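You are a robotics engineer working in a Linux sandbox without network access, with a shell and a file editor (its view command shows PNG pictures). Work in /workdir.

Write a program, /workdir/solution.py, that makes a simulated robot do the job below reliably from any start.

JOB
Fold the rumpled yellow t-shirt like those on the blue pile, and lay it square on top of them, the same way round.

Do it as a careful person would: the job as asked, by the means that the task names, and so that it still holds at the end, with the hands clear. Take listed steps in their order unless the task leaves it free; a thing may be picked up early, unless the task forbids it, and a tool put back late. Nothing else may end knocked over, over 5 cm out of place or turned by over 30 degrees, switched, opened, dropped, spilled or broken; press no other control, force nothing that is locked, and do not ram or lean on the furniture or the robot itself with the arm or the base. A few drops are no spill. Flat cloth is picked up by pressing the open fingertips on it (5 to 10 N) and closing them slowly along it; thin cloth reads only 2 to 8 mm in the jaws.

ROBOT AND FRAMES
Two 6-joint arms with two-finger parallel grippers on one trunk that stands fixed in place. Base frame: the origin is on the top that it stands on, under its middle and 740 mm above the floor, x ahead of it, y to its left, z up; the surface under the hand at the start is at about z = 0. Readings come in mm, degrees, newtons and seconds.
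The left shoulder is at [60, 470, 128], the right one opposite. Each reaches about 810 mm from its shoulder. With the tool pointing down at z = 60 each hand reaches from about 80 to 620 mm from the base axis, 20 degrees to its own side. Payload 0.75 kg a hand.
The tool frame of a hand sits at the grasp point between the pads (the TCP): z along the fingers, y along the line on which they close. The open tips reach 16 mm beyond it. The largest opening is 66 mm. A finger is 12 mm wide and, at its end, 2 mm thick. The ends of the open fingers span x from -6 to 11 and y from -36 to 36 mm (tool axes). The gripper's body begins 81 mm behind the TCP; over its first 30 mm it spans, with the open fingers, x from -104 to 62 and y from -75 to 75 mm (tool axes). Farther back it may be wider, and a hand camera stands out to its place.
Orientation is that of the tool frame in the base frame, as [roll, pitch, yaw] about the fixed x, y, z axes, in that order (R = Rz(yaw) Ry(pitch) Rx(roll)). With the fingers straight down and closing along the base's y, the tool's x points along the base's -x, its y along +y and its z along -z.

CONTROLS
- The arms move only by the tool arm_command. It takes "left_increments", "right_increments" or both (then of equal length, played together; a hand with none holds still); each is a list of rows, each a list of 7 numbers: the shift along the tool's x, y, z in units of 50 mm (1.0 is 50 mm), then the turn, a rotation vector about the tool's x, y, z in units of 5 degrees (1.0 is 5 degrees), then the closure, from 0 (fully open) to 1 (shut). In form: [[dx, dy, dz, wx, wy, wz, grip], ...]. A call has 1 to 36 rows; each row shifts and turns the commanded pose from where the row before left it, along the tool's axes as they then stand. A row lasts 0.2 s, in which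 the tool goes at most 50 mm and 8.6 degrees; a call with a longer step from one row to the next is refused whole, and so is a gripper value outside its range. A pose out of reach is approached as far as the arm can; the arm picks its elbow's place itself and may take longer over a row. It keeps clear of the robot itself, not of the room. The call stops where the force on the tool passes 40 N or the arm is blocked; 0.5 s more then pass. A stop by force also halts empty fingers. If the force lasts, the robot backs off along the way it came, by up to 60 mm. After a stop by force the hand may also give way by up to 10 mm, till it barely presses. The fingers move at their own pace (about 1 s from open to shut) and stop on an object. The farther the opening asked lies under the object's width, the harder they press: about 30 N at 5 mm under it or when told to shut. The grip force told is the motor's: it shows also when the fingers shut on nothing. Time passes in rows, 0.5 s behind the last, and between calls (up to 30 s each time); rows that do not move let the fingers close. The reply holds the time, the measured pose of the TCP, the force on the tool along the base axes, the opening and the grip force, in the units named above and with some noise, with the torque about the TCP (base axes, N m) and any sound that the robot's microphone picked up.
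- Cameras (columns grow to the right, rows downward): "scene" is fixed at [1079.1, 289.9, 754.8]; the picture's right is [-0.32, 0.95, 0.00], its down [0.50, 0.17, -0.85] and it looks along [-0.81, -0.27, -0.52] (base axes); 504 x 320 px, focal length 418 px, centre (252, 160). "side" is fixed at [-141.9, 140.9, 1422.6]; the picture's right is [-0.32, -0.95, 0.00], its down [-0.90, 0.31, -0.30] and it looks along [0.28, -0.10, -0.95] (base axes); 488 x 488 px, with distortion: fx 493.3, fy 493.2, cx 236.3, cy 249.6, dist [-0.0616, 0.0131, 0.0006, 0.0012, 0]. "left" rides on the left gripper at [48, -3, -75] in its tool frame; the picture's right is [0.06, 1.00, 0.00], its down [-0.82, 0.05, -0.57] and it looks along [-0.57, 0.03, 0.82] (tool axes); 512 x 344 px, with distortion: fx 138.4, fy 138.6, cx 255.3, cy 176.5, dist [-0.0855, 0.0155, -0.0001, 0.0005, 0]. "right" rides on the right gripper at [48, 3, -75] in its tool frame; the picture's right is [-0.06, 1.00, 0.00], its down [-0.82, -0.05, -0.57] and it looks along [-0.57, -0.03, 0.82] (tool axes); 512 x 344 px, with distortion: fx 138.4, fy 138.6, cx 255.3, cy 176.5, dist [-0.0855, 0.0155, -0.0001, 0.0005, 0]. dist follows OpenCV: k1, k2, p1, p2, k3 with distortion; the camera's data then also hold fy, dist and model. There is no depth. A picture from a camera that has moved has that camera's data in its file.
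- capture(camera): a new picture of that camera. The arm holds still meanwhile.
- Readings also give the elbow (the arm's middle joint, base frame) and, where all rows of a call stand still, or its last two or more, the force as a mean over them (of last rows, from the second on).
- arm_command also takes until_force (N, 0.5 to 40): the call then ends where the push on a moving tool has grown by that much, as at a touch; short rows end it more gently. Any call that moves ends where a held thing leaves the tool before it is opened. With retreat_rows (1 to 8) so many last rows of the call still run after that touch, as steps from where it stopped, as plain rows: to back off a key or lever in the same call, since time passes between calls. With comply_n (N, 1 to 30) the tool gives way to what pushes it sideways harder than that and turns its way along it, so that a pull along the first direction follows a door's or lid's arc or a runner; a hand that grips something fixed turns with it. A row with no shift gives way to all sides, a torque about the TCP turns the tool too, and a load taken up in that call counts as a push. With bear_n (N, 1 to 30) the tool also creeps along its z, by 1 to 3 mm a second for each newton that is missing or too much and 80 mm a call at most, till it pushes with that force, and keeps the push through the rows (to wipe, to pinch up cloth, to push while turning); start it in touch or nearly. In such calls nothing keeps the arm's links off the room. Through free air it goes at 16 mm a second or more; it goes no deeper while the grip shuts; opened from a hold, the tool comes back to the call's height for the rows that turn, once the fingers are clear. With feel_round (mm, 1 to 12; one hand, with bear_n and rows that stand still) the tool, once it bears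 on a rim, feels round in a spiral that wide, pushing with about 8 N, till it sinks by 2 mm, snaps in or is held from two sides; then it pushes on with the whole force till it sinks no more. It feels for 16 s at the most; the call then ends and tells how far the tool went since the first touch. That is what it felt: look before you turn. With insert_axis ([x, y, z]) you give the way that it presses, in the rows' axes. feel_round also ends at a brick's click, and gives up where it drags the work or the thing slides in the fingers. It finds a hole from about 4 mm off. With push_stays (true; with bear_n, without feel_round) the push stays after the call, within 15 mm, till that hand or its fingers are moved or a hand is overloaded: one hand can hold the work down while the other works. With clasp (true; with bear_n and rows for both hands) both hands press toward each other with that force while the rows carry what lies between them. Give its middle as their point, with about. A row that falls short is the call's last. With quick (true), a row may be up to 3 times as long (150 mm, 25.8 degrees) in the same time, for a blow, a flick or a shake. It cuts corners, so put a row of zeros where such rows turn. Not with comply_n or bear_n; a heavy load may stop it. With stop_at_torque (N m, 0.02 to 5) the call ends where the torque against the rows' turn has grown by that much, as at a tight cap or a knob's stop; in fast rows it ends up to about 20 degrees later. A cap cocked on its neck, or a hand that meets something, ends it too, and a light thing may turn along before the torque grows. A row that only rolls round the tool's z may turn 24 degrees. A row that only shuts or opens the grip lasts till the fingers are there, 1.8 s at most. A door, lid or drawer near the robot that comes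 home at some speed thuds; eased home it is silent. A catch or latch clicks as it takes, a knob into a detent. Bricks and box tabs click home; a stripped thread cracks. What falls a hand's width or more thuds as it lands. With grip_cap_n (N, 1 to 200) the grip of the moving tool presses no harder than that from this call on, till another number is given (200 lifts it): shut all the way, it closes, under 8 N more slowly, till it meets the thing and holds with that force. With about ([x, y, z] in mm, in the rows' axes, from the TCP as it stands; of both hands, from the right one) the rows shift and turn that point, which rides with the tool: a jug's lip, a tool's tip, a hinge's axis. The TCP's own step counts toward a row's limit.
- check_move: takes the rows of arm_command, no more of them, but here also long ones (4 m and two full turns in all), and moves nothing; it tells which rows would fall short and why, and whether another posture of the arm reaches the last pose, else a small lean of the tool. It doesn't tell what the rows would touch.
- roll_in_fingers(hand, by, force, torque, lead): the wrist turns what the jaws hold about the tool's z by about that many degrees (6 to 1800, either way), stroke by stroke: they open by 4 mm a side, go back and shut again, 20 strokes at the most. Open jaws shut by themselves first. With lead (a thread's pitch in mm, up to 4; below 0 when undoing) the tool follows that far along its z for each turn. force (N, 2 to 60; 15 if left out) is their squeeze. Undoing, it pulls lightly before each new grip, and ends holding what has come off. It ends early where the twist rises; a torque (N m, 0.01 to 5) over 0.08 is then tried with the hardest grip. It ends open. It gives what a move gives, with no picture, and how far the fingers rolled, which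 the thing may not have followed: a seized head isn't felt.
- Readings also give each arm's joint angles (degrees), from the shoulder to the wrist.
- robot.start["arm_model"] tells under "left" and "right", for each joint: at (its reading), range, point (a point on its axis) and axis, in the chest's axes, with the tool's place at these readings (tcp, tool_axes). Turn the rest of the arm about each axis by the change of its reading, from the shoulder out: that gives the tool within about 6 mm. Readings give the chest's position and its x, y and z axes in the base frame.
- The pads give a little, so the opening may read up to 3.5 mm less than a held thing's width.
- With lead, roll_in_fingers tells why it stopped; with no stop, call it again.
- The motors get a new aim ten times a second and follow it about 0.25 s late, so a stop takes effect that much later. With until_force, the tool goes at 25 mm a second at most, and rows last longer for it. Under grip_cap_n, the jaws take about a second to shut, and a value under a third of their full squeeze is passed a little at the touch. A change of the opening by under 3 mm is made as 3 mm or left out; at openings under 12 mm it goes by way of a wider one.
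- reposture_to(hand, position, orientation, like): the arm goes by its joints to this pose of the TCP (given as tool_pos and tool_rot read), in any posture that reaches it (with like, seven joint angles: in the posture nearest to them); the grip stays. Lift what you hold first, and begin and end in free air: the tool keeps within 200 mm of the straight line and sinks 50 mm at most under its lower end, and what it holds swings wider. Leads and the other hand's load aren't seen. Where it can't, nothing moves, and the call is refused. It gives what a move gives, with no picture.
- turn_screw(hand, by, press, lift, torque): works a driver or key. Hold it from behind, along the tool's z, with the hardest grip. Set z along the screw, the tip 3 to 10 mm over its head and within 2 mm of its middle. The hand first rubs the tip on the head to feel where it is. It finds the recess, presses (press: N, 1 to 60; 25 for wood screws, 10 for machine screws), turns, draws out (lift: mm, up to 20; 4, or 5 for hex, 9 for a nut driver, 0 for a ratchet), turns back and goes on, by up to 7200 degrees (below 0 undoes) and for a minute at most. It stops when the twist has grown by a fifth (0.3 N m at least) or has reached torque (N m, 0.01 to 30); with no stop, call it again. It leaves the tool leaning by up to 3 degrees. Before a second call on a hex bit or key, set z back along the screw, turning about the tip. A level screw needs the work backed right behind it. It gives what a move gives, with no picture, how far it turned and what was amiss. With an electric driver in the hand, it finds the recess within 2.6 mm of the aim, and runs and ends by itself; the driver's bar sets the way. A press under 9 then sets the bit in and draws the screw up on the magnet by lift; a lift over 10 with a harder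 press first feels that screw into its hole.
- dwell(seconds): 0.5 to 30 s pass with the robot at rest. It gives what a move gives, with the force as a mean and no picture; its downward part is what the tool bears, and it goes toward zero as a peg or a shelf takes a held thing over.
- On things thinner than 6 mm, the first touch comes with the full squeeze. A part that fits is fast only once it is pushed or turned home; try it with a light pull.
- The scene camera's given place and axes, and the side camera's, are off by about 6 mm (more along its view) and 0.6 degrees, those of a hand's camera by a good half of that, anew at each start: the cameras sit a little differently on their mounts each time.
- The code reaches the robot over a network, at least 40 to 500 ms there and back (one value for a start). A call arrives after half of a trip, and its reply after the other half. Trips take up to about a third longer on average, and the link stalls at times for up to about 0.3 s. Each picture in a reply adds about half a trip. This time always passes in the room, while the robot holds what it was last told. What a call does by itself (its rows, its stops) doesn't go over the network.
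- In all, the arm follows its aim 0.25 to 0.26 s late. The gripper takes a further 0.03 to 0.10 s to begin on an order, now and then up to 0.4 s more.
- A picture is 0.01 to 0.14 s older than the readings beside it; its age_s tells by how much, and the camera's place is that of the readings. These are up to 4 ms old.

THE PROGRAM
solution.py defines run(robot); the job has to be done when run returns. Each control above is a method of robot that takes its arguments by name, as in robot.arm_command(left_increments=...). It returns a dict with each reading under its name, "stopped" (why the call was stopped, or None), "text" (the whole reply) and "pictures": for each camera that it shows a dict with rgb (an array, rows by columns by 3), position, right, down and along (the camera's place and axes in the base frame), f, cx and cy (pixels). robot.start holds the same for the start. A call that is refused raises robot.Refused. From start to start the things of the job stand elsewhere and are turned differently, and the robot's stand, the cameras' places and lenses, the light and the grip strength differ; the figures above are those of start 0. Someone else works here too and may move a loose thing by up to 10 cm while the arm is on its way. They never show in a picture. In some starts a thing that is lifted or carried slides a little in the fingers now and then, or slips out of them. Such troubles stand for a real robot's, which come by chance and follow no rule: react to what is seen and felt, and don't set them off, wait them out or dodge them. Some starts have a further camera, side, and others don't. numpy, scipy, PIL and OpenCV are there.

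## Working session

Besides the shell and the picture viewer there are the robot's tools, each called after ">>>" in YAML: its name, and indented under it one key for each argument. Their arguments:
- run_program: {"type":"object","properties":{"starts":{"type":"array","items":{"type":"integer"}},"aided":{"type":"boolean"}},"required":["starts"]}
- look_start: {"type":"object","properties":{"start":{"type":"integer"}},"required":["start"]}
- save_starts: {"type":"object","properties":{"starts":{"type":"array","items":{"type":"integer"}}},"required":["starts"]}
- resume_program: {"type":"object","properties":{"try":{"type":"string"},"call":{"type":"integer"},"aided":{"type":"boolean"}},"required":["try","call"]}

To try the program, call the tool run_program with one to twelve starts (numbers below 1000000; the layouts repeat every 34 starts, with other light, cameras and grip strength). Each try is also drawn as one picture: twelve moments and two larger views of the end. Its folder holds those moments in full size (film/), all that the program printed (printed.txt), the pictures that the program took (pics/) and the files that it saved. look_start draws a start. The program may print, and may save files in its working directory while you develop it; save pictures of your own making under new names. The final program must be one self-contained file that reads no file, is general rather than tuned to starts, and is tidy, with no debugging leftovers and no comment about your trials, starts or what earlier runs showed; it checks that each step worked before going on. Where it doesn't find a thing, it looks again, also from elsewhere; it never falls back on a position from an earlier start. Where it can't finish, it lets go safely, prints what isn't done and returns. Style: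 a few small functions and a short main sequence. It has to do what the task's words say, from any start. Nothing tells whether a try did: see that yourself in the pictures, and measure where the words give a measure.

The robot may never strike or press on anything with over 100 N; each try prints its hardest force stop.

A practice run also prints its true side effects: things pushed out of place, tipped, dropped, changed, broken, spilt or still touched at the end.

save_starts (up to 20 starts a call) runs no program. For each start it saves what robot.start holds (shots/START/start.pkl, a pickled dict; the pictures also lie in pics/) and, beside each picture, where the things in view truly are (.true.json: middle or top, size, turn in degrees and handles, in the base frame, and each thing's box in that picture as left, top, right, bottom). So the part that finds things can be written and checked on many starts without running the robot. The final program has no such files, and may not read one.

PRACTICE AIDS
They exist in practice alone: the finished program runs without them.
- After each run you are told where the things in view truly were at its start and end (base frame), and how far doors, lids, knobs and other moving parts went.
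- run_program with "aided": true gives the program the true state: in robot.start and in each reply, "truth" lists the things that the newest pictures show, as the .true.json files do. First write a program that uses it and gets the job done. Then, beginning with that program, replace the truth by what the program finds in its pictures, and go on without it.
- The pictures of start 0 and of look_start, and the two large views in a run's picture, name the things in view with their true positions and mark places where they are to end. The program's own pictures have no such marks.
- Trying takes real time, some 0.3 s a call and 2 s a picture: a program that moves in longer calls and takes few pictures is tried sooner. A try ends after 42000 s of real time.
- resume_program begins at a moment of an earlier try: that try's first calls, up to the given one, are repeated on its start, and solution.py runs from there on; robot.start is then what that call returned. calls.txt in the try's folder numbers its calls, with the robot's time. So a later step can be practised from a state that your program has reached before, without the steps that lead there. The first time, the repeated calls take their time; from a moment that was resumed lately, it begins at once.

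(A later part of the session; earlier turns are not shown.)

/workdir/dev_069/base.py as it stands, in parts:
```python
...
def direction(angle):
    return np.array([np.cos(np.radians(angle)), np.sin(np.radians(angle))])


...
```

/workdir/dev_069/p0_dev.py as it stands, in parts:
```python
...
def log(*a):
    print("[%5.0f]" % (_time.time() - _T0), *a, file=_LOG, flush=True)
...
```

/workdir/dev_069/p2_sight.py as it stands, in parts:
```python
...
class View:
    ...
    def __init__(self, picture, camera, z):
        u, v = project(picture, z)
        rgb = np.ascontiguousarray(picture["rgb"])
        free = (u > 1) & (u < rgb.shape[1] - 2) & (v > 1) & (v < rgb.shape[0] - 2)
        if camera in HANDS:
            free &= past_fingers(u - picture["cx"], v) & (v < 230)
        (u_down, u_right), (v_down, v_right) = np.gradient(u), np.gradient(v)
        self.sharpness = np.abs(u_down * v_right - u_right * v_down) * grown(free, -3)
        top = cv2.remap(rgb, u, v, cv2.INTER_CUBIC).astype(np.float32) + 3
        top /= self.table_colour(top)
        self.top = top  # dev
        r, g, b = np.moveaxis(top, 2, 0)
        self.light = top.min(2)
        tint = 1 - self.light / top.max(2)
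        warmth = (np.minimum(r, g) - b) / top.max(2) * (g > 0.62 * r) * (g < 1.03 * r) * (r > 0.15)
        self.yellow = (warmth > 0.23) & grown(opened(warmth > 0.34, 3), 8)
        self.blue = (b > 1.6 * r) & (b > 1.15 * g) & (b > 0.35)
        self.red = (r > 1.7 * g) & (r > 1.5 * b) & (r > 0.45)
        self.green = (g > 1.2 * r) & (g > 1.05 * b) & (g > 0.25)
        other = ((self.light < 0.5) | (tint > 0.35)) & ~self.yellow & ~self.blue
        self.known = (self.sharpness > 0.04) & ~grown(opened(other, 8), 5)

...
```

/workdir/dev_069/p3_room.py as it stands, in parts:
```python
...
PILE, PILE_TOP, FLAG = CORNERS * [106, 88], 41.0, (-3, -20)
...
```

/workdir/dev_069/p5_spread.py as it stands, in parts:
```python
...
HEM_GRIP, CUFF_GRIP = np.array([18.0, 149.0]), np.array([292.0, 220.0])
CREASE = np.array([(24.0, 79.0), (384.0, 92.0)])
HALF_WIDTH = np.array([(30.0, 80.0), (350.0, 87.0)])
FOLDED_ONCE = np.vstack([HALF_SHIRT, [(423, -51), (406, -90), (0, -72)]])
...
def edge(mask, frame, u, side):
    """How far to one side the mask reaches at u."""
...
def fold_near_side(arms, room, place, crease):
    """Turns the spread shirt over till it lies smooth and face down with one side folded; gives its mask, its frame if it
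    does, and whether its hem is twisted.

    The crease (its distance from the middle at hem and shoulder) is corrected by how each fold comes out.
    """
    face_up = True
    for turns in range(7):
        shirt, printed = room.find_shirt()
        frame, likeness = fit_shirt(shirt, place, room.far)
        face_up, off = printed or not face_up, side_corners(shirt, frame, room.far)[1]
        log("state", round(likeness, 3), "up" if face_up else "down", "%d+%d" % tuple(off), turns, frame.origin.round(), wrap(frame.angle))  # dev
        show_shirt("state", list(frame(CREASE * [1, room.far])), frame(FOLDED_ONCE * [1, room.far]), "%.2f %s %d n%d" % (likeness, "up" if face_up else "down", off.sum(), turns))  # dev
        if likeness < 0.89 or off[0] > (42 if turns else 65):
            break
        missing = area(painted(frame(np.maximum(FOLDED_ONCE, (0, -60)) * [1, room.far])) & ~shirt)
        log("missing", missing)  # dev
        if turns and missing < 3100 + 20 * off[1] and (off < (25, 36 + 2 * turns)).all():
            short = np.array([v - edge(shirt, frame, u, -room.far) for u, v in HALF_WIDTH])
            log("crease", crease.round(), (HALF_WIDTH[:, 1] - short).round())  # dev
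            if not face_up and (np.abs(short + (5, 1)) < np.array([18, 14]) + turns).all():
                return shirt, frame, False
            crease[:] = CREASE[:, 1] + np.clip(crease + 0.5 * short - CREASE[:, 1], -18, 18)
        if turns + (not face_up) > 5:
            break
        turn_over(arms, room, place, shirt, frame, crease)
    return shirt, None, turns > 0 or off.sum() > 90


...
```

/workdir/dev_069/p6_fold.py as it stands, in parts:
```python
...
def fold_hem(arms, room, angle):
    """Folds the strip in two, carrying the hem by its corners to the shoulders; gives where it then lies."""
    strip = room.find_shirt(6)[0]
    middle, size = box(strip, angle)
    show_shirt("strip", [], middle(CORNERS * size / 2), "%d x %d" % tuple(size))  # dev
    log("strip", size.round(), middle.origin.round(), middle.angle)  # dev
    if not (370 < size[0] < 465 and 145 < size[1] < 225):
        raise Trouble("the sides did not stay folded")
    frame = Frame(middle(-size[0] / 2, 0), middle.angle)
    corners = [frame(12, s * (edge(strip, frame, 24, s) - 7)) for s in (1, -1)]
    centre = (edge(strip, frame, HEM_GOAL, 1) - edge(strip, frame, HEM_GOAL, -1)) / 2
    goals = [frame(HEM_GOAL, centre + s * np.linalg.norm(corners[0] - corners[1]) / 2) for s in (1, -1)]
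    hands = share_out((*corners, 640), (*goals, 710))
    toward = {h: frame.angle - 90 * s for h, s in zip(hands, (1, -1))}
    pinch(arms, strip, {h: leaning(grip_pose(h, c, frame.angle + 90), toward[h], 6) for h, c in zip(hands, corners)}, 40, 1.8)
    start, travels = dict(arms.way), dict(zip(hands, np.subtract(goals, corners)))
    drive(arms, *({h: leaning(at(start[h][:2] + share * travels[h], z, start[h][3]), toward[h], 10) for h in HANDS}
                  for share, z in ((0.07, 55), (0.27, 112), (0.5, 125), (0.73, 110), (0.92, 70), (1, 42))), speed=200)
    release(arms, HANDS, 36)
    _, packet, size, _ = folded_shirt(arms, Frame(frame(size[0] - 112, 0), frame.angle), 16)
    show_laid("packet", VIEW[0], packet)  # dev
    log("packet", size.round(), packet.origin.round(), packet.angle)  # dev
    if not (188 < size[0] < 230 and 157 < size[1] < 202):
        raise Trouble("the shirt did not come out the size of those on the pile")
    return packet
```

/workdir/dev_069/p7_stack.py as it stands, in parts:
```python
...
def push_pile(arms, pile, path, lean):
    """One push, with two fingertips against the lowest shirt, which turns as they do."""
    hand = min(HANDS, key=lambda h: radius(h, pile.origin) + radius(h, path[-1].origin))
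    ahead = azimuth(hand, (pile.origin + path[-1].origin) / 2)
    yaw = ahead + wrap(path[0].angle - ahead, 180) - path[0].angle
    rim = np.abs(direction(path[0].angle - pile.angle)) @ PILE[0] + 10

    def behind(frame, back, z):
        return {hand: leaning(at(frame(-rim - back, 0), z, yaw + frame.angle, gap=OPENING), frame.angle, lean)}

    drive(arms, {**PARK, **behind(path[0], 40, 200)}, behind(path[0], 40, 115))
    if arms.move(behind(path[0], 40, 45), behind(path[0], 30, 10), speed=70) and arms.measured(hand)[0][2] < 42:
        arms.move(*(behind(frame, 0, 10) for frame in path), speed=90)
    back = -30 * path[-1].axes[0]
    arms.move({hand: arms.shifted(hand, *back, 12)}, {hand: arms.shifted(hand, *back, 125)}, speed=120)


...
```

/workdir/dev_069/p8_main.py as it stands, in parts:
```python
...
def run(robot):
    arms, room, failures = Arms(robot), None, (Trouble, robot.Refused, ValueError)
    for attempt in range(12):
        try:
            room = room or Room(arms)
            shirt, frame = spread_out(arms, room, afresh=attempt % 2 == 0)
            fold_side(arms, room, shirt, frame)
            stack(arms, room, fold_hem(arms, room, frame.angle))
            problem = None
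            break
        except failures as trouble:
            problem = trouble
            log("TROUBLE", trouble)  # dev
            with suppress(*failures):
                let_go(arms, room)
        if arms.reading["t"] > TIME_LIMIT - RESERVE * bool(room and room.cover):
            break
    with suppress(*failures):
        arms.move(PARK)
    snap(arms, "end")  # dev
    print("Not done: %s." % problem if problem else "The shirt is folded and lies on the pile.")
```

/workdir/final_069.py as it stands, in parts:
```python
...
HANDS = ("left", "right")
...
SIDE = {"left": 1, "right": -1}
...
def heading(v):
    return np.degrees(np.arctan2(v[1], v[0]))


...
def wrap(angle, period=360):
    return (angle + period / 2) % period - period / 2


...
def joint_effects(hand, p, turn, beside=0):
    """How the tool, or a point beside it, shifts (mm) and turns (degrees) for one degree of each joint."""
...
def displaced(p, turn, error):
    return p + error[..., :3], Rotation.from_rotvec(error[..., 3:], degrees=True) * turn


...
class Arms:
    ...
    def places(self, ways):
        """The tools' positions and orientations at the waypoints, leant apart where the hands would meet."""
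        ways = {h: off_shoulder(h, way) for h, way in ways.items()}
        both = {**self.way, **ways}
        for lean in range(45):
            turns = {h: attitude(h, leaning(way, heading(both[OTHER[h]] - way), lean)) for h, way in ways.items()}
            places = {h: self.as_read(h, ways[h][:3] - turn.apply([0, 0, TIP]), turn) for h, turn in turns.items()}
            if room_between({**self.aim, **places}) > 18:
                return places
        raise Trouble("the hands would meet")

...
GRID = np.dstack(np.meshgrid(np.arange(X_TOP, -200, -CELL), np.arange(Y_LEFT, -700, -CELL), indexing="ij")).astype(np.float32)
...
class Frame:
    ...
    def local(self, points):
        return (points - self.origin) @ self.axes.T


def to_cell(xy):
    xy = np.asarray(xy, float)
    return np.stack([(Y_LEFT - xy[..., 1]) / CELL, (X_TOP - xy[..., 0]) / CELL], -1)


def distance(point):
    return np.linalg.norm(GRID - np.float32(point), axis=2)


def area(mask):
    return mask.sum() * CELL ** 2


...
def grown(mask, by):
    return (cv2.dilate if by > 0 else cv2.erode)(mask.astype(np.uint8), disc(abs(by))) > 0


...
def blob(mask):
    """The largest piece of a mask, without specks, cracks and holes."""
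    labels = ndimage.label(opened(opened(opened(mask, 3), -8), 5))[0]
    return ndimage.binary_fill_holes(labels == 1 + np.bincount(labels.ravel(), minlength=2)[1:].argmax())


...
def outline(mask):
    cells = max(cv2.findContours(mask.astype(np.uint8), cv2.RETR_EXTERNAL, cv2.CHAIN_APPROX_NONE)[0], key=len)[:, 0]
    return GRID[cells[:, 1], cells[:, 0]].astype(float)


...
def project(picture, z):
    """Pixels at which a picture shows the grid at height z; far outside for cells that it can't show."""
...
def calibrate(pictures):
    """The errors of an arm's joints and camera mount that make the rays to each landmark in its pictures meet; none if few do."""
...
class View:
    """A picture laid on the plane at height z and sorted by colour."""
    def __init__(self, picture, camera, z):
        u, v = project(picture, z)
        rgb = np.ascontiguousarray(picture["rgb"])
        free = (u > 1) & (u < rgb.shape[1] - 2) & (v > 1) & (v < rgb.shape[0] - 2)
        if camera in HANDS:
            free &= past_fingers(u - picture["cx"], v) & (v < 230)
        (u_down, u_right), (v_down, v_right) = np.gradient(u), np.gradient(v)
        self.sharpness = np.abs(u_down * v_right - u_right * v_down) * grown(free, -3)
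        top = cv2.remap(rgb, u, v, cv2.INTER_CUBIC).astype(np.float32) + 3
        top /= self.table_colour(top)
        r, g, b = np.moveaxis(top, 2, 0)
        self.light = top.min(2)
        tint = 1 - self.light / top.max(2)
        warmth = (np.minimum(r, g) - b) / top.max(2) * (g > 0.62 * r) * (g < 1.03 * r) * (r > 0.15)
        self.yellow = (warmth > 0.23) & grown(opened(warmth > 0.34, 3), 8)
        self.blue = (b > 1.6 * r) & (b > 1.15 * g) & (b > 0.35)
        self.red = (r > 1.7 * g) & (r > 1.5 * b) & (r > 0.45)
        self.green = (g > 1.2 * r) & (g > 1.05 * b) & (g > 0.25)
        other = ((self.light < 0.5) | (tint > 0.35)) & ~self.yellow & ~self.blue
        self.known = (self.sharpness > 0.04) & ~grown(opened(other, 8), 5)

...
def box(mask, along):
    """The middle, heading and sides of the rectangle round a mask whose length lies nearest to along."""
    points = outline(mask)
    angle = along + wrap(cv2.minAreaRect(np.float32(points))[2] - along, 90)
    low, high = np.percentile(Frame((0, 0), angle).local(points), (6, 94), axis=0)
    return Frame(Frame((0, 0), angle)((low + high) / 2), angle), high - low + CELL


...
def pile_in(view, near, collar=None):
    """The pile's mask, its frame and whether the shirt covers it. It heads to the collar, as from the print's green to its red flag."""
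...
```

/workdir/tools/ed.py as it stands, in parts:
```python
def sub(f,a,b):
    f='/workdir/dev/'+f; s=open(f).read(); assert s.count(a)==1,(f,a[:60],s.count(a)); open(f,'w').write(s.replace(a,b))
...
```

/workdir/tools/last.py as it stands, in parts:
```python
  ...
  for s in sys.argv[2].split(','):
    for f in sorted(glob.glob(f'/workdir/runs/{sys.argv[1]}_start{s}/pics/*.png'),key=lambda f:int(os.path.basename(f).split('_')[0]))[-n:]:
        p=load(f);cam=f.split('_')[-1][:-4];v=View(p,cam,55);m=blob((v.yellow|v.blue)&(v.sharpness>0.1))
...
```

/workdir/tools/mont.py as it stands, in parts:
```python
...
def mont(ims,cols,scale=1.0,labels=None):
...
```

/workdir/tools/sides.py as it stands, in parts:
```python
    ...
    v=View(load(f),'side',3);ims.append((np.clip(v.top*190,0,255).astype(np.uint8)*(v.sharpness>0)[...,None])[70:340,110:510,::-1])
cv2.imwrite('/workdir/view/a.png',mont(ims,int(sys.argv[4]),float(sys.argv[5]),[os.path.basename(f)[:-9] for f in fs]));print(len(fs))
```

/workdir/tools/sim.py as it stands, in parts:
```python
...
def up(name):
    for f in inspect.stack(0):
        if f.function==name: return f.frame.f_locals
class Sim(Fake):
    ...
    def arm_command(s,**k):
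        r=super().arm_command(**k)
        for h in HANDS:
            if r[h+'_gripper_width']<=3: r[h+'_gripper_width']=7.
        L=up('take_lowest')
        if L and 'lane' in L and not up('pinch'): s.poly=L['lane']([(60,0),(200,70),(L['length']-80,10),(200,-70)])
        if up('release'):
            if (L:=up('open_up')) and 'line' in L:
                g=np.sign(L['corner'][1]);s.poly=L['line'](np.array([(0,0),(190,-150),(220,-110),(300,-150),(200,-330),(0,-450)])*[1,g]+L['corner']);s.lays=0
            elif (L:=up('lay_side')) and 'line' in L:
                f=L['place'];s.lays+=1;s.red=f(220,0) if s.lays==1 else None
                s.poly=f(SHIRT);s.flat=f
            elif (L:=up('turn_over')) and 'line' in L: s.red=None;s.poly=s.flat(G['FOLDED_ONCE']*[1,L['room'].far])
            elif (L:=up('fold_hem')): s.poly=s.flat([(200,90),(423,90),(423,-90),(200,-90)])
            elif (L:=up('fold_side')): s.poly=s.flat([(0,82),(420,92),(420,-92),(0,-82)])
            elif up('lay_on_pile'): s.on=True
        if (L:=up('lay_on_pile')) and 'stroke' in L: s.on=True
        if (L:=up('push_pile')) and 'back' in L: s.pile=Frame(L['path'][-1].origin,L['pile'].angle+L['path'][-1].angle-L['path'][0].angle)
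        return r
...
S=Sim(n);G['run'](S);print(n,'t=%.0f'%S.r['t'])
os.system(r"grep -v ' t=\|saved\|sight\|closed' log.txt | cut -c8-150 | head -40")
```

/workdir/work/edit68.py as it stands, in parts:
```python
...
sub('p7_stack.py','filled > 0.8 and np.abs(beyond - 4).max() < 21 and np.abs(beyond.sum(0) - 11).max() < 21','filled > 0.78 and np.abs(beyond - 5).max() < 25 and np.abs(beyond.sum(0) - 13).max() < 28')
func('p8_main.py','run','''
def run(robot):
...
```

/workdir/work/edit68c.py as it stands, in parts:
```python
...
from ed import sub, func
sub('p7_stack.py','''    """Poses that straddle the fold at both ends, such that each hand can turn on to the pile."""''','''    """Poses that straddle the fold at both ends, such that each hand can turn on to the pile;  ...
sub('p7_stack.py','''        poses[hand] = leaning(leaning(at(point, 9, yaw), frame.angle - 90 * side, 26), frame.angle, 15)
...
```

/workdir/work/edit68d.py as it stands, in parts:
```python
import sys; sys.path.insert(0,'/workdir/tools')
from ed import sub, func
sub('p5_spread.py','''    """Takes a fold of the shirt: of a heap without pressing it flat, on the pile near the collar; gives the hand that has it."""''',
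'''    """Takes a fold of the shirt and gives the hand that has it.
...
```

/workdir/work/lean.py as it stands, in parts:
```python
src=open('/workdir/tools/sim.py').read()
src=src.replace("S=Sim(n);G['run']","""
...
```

```bash
cd /workdir; cat > tools/edges.py <<'E'
"""edges.py RUN starts: the laid shirt's edges against the top blue shirt's (as seen just before), and its size at the end."""
import sys,glob,cv2,json,os,numpy as np
sys.path.insert(0,'/workdir/tools');from mont import mont
G={};exec(open('/workdir/final_069.py').read().replace('        r, g, b = np.moveaxis(top','        self.top = top\n        r, g, b = np.moveaxis(top'),G);globals().update(G)
def load(f):
    p=json.load(open(f[:-4]+'.json'));p['rgb']=cv2.imread(f)[...,::-1];h=p['cam']=f.split('_')[-1][:-4];s=SIDE[h]
    axes=np.array([p[k] for k in('right','down','along')]);place=np.array(p['position']);p['pose']=place,Rotation.from_matrix(axes.T)
    M=Rotation.from_matrix(np.array([(0.06*s,1,0),(-0.82,0.05*s,-0.57),(-0.57,0.03*s,0.82)]).T);turn=p['pose'][1]*M.inv();q=place-turn.apply([48,-3*s,-75])
    p['effects']=np.vstack([joint_effects(h,q,turn,place-q),np.kron(np.eye(2),axes)]);return p
def crop(v,fr):
    uu=np.dstack(np.meshgrid(np.arange(150,-150,-1.0),np.arange(140,-140,-1.0),indexing='ij'));c=to_cell(fr.origin+uu@fr.axes).astype(np.float32)
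    im=cv2.remap(np.clip(v.top*190,0,255).astype(np.uint8)*(v.sharpness>0)[...,None].astype(np.uint8),c[...,0],c[...,1],cv2.INTER_CUBIC);return np.ascontiguousarray(im[...,::-1])
ims=[];lab=[]
for s in sys.argv[2].split(','):
    fs=[f for f in sorted(glob.glob(f'/workdir/runs/{sys.argv[1]}_start{s}/pics/*.png'),key=lambda f:int(os.path.basename(f).split('_')[0])) if f.split('_')[-1][:-4] in HANDS and not os.path.basename(f).startswith('000')]
    E={h:calibrate([load(f) for f in fs if f.endswith(h+'.png')][:8]) for h in HANDS}
    def view(f,z):
        p=load(f);return View({**p,'pose':displaced(*p['pose'],E[p['cam']]@p['effects'])},p['cam'],z)
    high=[f for f in fs[16:] if json.load(open(f[:-4]+'.json'))['position'][2]>320][::-1]
    for k,f in enumerate(high):
        v=view(f,41);b=blob(v.blue&(v.sharpness>0.1));p=load(f)
        if area(b)>26000 and abs(project(p,41)[0][b].mean()-p['cx'])<35: break
    top,pile,_=pile_in(v,GRID[b].mean(0));bl=pile.local(outline(top))
    v=view(high[k-2],58);m=blob(v.yellow&(v.sharpness>0)&(distance(pile.origin)<300));pts=pile.local(outline(m));fr,size=box(m,pile.angle)
    w=view(high[0],55);m2=blob(w.yellow&(w.sharpness>0.1));r,g=(GRID[c&grown(m2,-5)].mean(0) for c in(w.red,w.green));fr2,size2=box(m2,heading(r-g));p2=fr2.local(outline(m2))
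    I=lambda a:np.round(a).astype(int).tolist();c=pile.local(fr.origin);bs=box(top,pile.angle)[1]
    print(s,'blue',I(bs),'yellow',I(size),'end',I(size2),'turn',I(wrap(fr.angle-pile.angle)),'edges collar/left',I(c+size/2-bs/2),'fold/right',I(-c+size/2-bs/2),'| extremes',I(pts.max(0)-bl.max(0)),I(bl.min(0)-pts.min(0)),'| out of own box',I(p2.max(0)-size2/2),I(-p2.min(0)-size2/2))
    im=crop(v,pile);cv2.polylines(im,[np.int32(np.c_[140-bl[:,1],150-bl[:,0]])],True,(255,0,0),1);ims.append(im);lab.append(s)
cv2.imwrite('/workdir/view/a.png',mont(ims,4,1,lab))
E
time python tools/edges.py 069 500,501,502,503,504,505,506,507,508,509,510,511
```

```text
500 blue [202, 172] yellow [209, 183] end [216, 185] turn -3 edges collar/left [0, 8] fold/right [7, 2] | extremes [2, 5] [9, 8] | out of own box [2, 1] [-1, 1]
501 blue [206, 172] yellow [213, 196] end [214, 198] turn -4 edges collar/left [-3, 9] fold/right [10, 16] | extremes [2, 6] [11, 21] | out of own box [3, 2] [0, 0]
502 blue [204, 171] yellow [218, 200] end [222, 204] turn 3 edges collar/left [12, 20] fold/right [2, 9] | extremes [13, 25] [1, 9] | out of own box [6, 1] [0, 1]
503 blue [206, 173] yellow [213, 196] end [218, 199] turn 6 edges collar/left [7, 18] fold/right [0, 5] | extremes [16, 23] [7, 7] | out of own box [12, 0] [1, 0]
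504 blue [207, 176] yellow [212, 199] end [215, 202] turn 0 edges collar/left [7, 13] fold/right [-2, 10] | extremes [11, 15] [-3, 14] | out of own box [6, 2] [-1, 4]
505 blue [203, 174] yellow [215, 205] end [219, 206] turn -2 edges collar/left [2, 20] fold/right [10, 11] | extremes [1, 22] [13, 14] | out of own box [6, 3] [0, 2]
506 blue [204, 174] yellow [211, 200] end [217, 199] turn 1 edges collar/left [2, 19] fold/right [5, 7] | extremes [8, 20] [5, 11] | out of own box [8, 0] [0, 6]
507 blue [200, 167] yellow [208, 182] end [210, 184] turn -1 edges collar/left [8, 11] fold/right [0, 4] | extremes [10, 13] [1, 5] | out of own box [5, 2] [1, 1]
508 blue [203, 172] yellow [219, 192] end [222, 194] turn 3 edges collar/left [8, 11] fold/right [8, 9] | extremes [9, 14] [11, 8] | out of own box [4, 1] [0, 1]
509 blue [205, 174] yellow [215, 186] end [219, 188] turn -1 edges collar/left [-1, 5] fold/right [11, 7] | extremes [-2, 7] [15, 7] | out of own box [4, 1] [2, -1]
510 blue [206, 174] yellow [215, 182] end [217, 184] turn -2 edges collar/left [4, -3] fold/right [5, 11] | extremes [8, -2] [6, 15] | out of own box [4, 5] [0, 0]
511 blue [208, 174] yellow [213, 188] end [215, 189] turn -7 edges collar/left [11, 6] fold/right [-5, 8] | extremes [17, -1] [1, 18] | out of own box [1, 2] [2, 1]
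real	0m50.175s
user	0m43.411s
sys	0m7.025s
```

View /workdir/view/a.png

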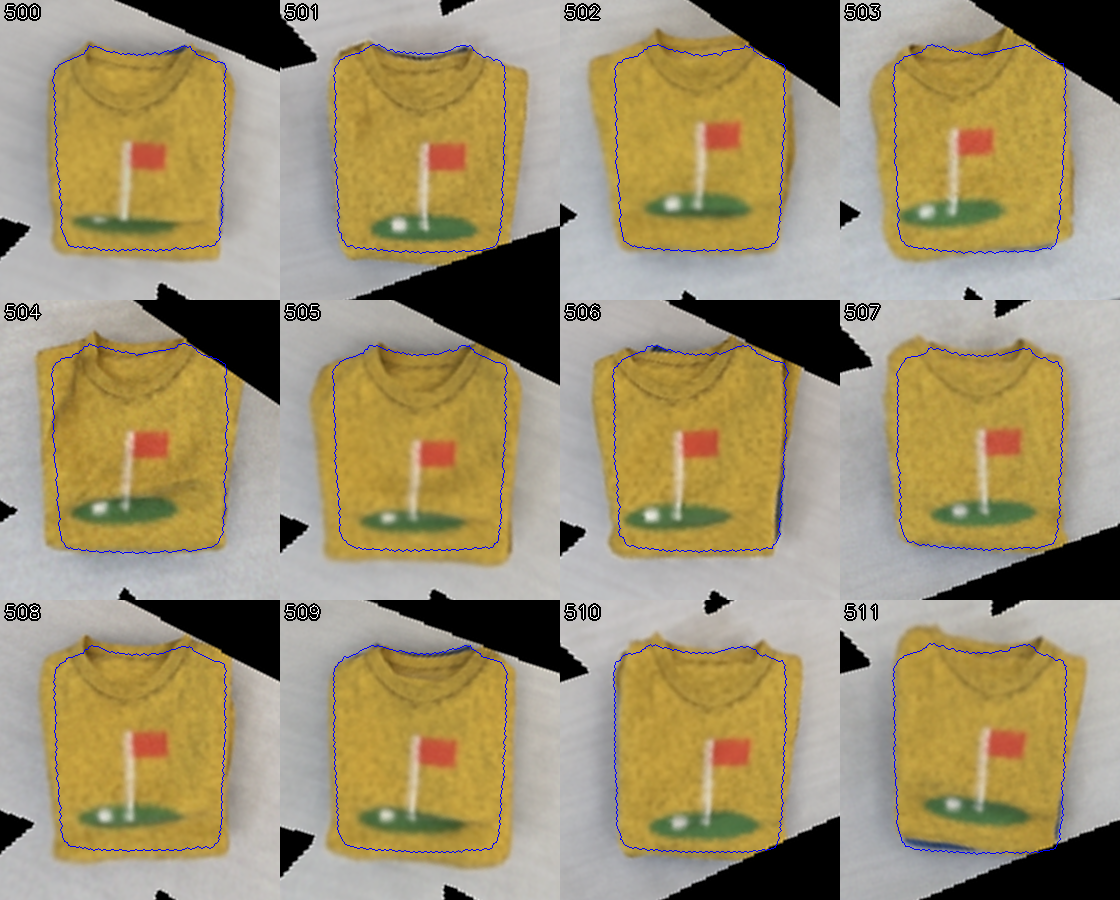

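```bash
cd /workdir; python - <<'E'
import json,glob
for n in (0,3,4):
    for f in glob.glob(f'shots/{n}/pics/000_s*.true.json')[:1]:
        for t in json.load(open(f))['things']:
            if 'blue' in t['name']: print(n,{k:v for k,v in t.items() if k not in('name','box')})
E
cat > work/half.py <<'E'
src=open('/workdir/tools/edges.py').read()
src=src[:src.index("    I=lambda")]+'''
    def widths(v,fr):
        im=crop(v,fr).astype(float); c=np.abs(im[...,0]-im[...,2]); out=[]
        for u in (70,35,0,-35,-70):
            p=c[150-u-5:150-u+6].mean(0); k=np.nonzero(p>0.5*np.median(p[70:210]))[0]; out.append(int(k[-1]-k[0]+1))
        return out
    a=widths(view(f,33),pile); b=widths(view(high[k-2],53),fr); print(s,'blue',a,'yellow',b,'mean diff',round(np.mean(b)-np.mean(a)),'widest diff',max(b)-max(a))
'''
exec(src)
E
python work/half.py 069 500,501,502,503,504,505,506,507,508,509,510,511
```

```text
0 {'centre': [414.0, -370.0, 31.0], 'size': [189.0, 229.0, 21.0], 'yaw': -44.0, 'tilt': 0, 'foot_top_z': [21.0, 42.0]}
0 {'centre': [420.0, -377.0, 10.0], 'size': [189.0, 229.0, 21.0], 'yaw': -46.0, 'tilt': 0, 'foot_top_z': [-2.0, 22.0]}
3 {'centre': [119.0, 205.0, 31.0], 'size': [189.0, 229.0, 21.0], 'yaw': 91.0, 'tilt': 0, 'foot_top_z': [21.0, 42.0]}
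4 {'centre': [512.0, 414.0, 31.0], 'size': [189.0, 229.0, 21.0], 'yaw': 46.0, 'tilt': 0, 'foot_top_z': [21.0, 42.0]}
4 {'centre': [518.0, 420.0, 10.0], 'size': [189.0, 229.0, 21.0], 'yaw': 44.0, 'tilt': 0, 'foot_top_z': [-2.0, 22.0]}
500 blue [179, 179, 176, 227, 174] yellow [186, 185, 179, 174, 175] mean diff -7 widest diff -41
501 blue [178, 178, 176, 173, 174] yellow [201, 198, 190, 184, 204] mean diff 20 widest diff 26
502 blue [178, 177, 175, 171, 175] yellow [203, 201, 194, 184, 178] mean diff 17 widest diff 25
503 blue [180, 179, 177, 173, 177] yellow [197, 197, 196, 195, 200] mean diff 20 widest diff 20
504 blue [182, 182, 180, 175, 179] yellow [205, 201, 196, 188, 191] mean diff 17 widest diff 23
505 blue [181, 179, 227, 226, 174] yellow [208, 211, 202, 195, 224] mean diff 11 widest diff -3
506 blue [180, 180, 176, 226, 181] yellow [209, 201, 187, 175, 202] mean diff 6 widest diff -17
507 blue [174, 174, 172, 168, 171] yellow [182, 185, 180, 173, 200] mean diff 12 widest diff 26
508 blue [180, 179, 177, 226, 175] yellow [195, 196, 189, 180, 205] mean diff 6 widest diff -21
509 blue [181, 180, 178, 174, 226] yellow [189, 188, 185, 183, 192] mean diff 0 widest diff -34
510 blue [180, 179, 178, 174, 176] yellow [189, 182, 177, 172, 174] mean diff 1 widest diff 9
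511 blue [181, 181, 179, 174, 177] yellow [193, 186, 179, 172, 226] mean diff 13 widest diff 45
```

```bash
cd /workdir; cat > work/half2.py <<'E'
src=open('/workdir/tools/edges.py').read()
src=src[:src.index("    I=lambda")]+'''
    def widths(m,fr): return [int(round(edge(m,fr,u,1)+edge(m,fr,u,-1)+7)) for u in (65,35,0,-35,-75)]
    pv=view(high[k-1],10); pm=blob(pv.yellow&(pv.sharpness>0.1)); c=GRID[pm].mean(0); pf,ps=box(pm,90*np.sign(c[1]))
    v=view(high[k-2],53); m=blob(v.yellow&(v.sharpness>0.1)); fr=box(m,pile.angle)[0]
    print(s,'packet',widths(pm,pf),'laid',widths(m,fr))
    ims+= [crop(pv,pf)[:,::-1],crop(v,fr)]; lab+=[s+' packet, mirrored',s+' laid']
cv2.imwrite('/workdir/view/a.png',mont(ims,6,1,lab))
'''
exec(src)
E
python work/half2.py 069 500,501,502,503,504,505,506,507,508,509,510,511
```

```text
500 packet [174, 180, 179, 177, 180] laid [187, 185, 180, 175, 169]
501 packet [187, 185, 183, 180, 180] laid [200, 198, 190, 183, 173]
502 packet [190, 187, 184, 180, 176] laid [203, 201, 196, 183, 171]
503 packet [192, 192, 197, 200, 201] laid [198, 196, 196, 194, 191]
504 packet [174, 187, 182, 182, 182] laid [206, 202, 195, 187, 182]
505 packet [195, 195, 192, 197, 200] laid [209, 209, 201, 195, 189]
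506 packet [177, 178, 177, 175, 171] laid [207, 201, 187, 176, 168]
507 packet [185, 188, 184, 182, 182] laid [184, 185, 180, 174, 170]
508 packet [188, 189, 185, 182, 180] laid [194, 196, 189, 180, 174]
509 packet [173, 183, 185, 183, 185] laid [189, 188, 186, 183, 185]
510 packet [170, 172, 175, 175, 175] laid [188, 182, 177, 172, 170]
511 packet [167, 170, 169, 167, 164] laid [192, 187, 180, 172, 165]
```

View /workdir/view/a.png

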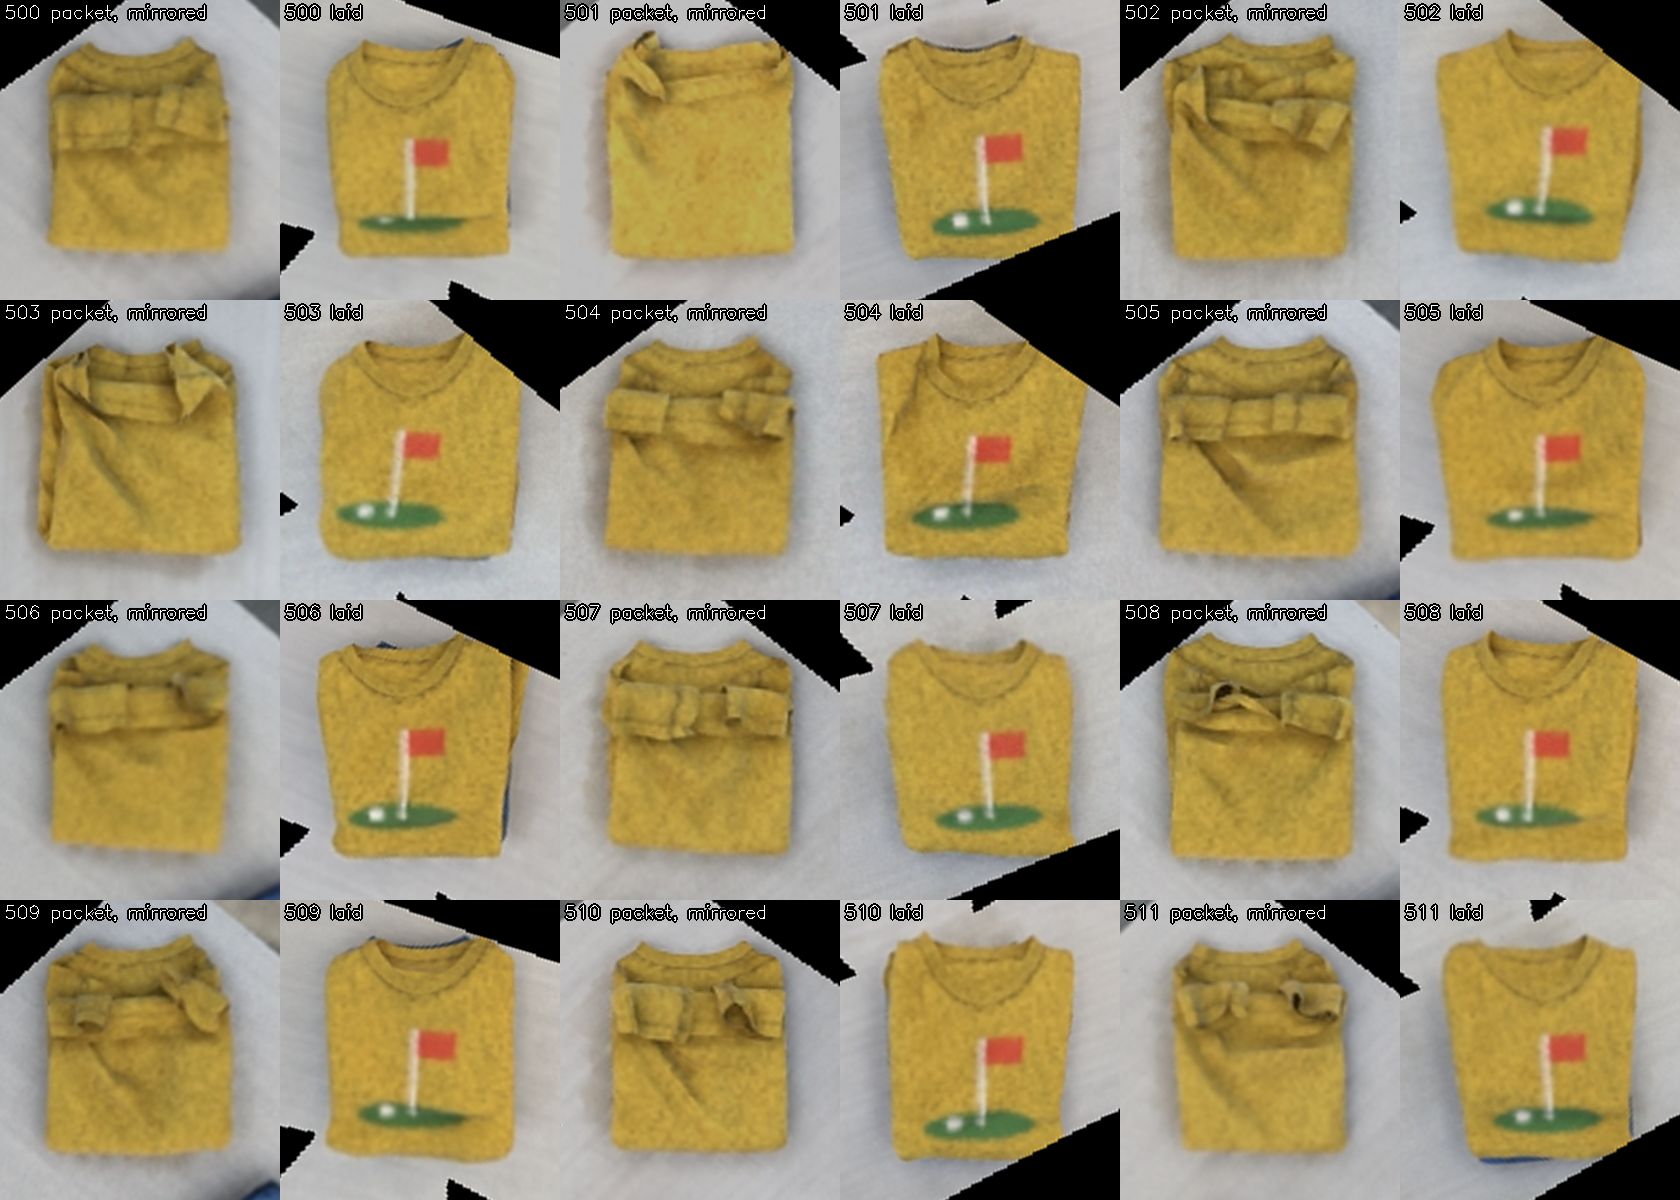

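```bash
cd /workdir; cat > work/edit71.py <<'E'
import sys; sys.path.insert(0,'/workdir/tools')
from ed import sub, func
sub('p5_spread.py','CREASE = np.array([(24.0, 79.0), (384.0, 92.0)])','CREASE = np.array([(24.0, 80.0), (384.0, 87.0)])')
sub('p5_spread.py','HALF_WIDTH = np.array([(30.0, 80.0), (350.0, 87.0)])','HALF_WIDTH = np.array([(30.0, 81.0), (350.0, 83.0)])')
sub('p5_spread.py','np.abs(short + (5, 1))','np.abs(short + (4, 0))')
sub('p6_fold.py','157 < size[1] < 202','153 < size[1] < 200')
sub('p7_stack.py','''    """One push, with two fingertips against the lowest shirt, which turns as they do."""''','''    """One push, with two fingertips against the lowest shirt, which turns as they do.

    Fingers that push with their sloping side lean farther, to stay clear of the upper shirt.
    """''')
sub('p7_stack.py','''    rim = np.abs(direction(path[0].angle - pile.angle)) @ PILE[0] + 10
''','''    lean = max(lean, 28) if abs(wrap(yaw)) < 90 else lean
    rim = np.abs(direction(path[0].angle - pile.angle)) @ PILE[0] + 10
''')
sub('p8_main.py','''            log("TROUBLE", trouble)  # dev
''','''            log("TROUBLE", trouble)  # dev
            print("A step did not work: %s." % trouble)
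''')
E
python work/edit71.py; python tools/build.py final
cat > work/pushlean.py <<'E'
src=open('/workdir/tools/sim.py').read()
src=src.replace("        L=up('take_lowest')\n","        if (L:=up('push_pile')) and 'back' in L: print(' push',L['hand'],round(L['yaw']),L['lean'],round(np.degrees(np.arccos(-R.from_euler('xyz',r[L['hand']+'_tool_rot'],degrees=True).apply([0,0,1])[2]))),end=';')\n        L=up('take_lowest')\n").split("os.system(r")[0]
exec(src)
E
for p in "3 12" "0 4" "15 21"; do for n in $p; do (python work/pushlean.py $n 2>&1 | tr '\n' ' '; echo) & done; wait; done
```

```text
1277 lines
 push left -360 28 28; push left -180 35 35;The shirt is folded and lies on the pile. 3 t=250 
 push left -360 28 29; push left -180 35 29;The shirt is folded and lies on the pile. 12 t=244 
 push right -180 8 7; push right 0 28 28; push right 180 35 34; push right 0 35 35;The shirt is folded and lies on the pile. 0 t=277 
 push left -180 8 8; push left -360 28 28; push left -180 35 35; push left 0 35 35;The shirt is folded and lies on the pile. 4 t=276 
Traceback (most recent call last):   File "/workdir/work/pushlean.py", line 3, in <module>     exec(src)     ~~~~^^^^^   File "<string>", line 58, in <module>   File "<string>", line 14, in __init__ IndexError: list index out of range 
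```

```bash
cd /workdir; cp -r dev dev_071; cp solution.py final_071.py; grep -c "# dev" solution.py
```

```text
0
```

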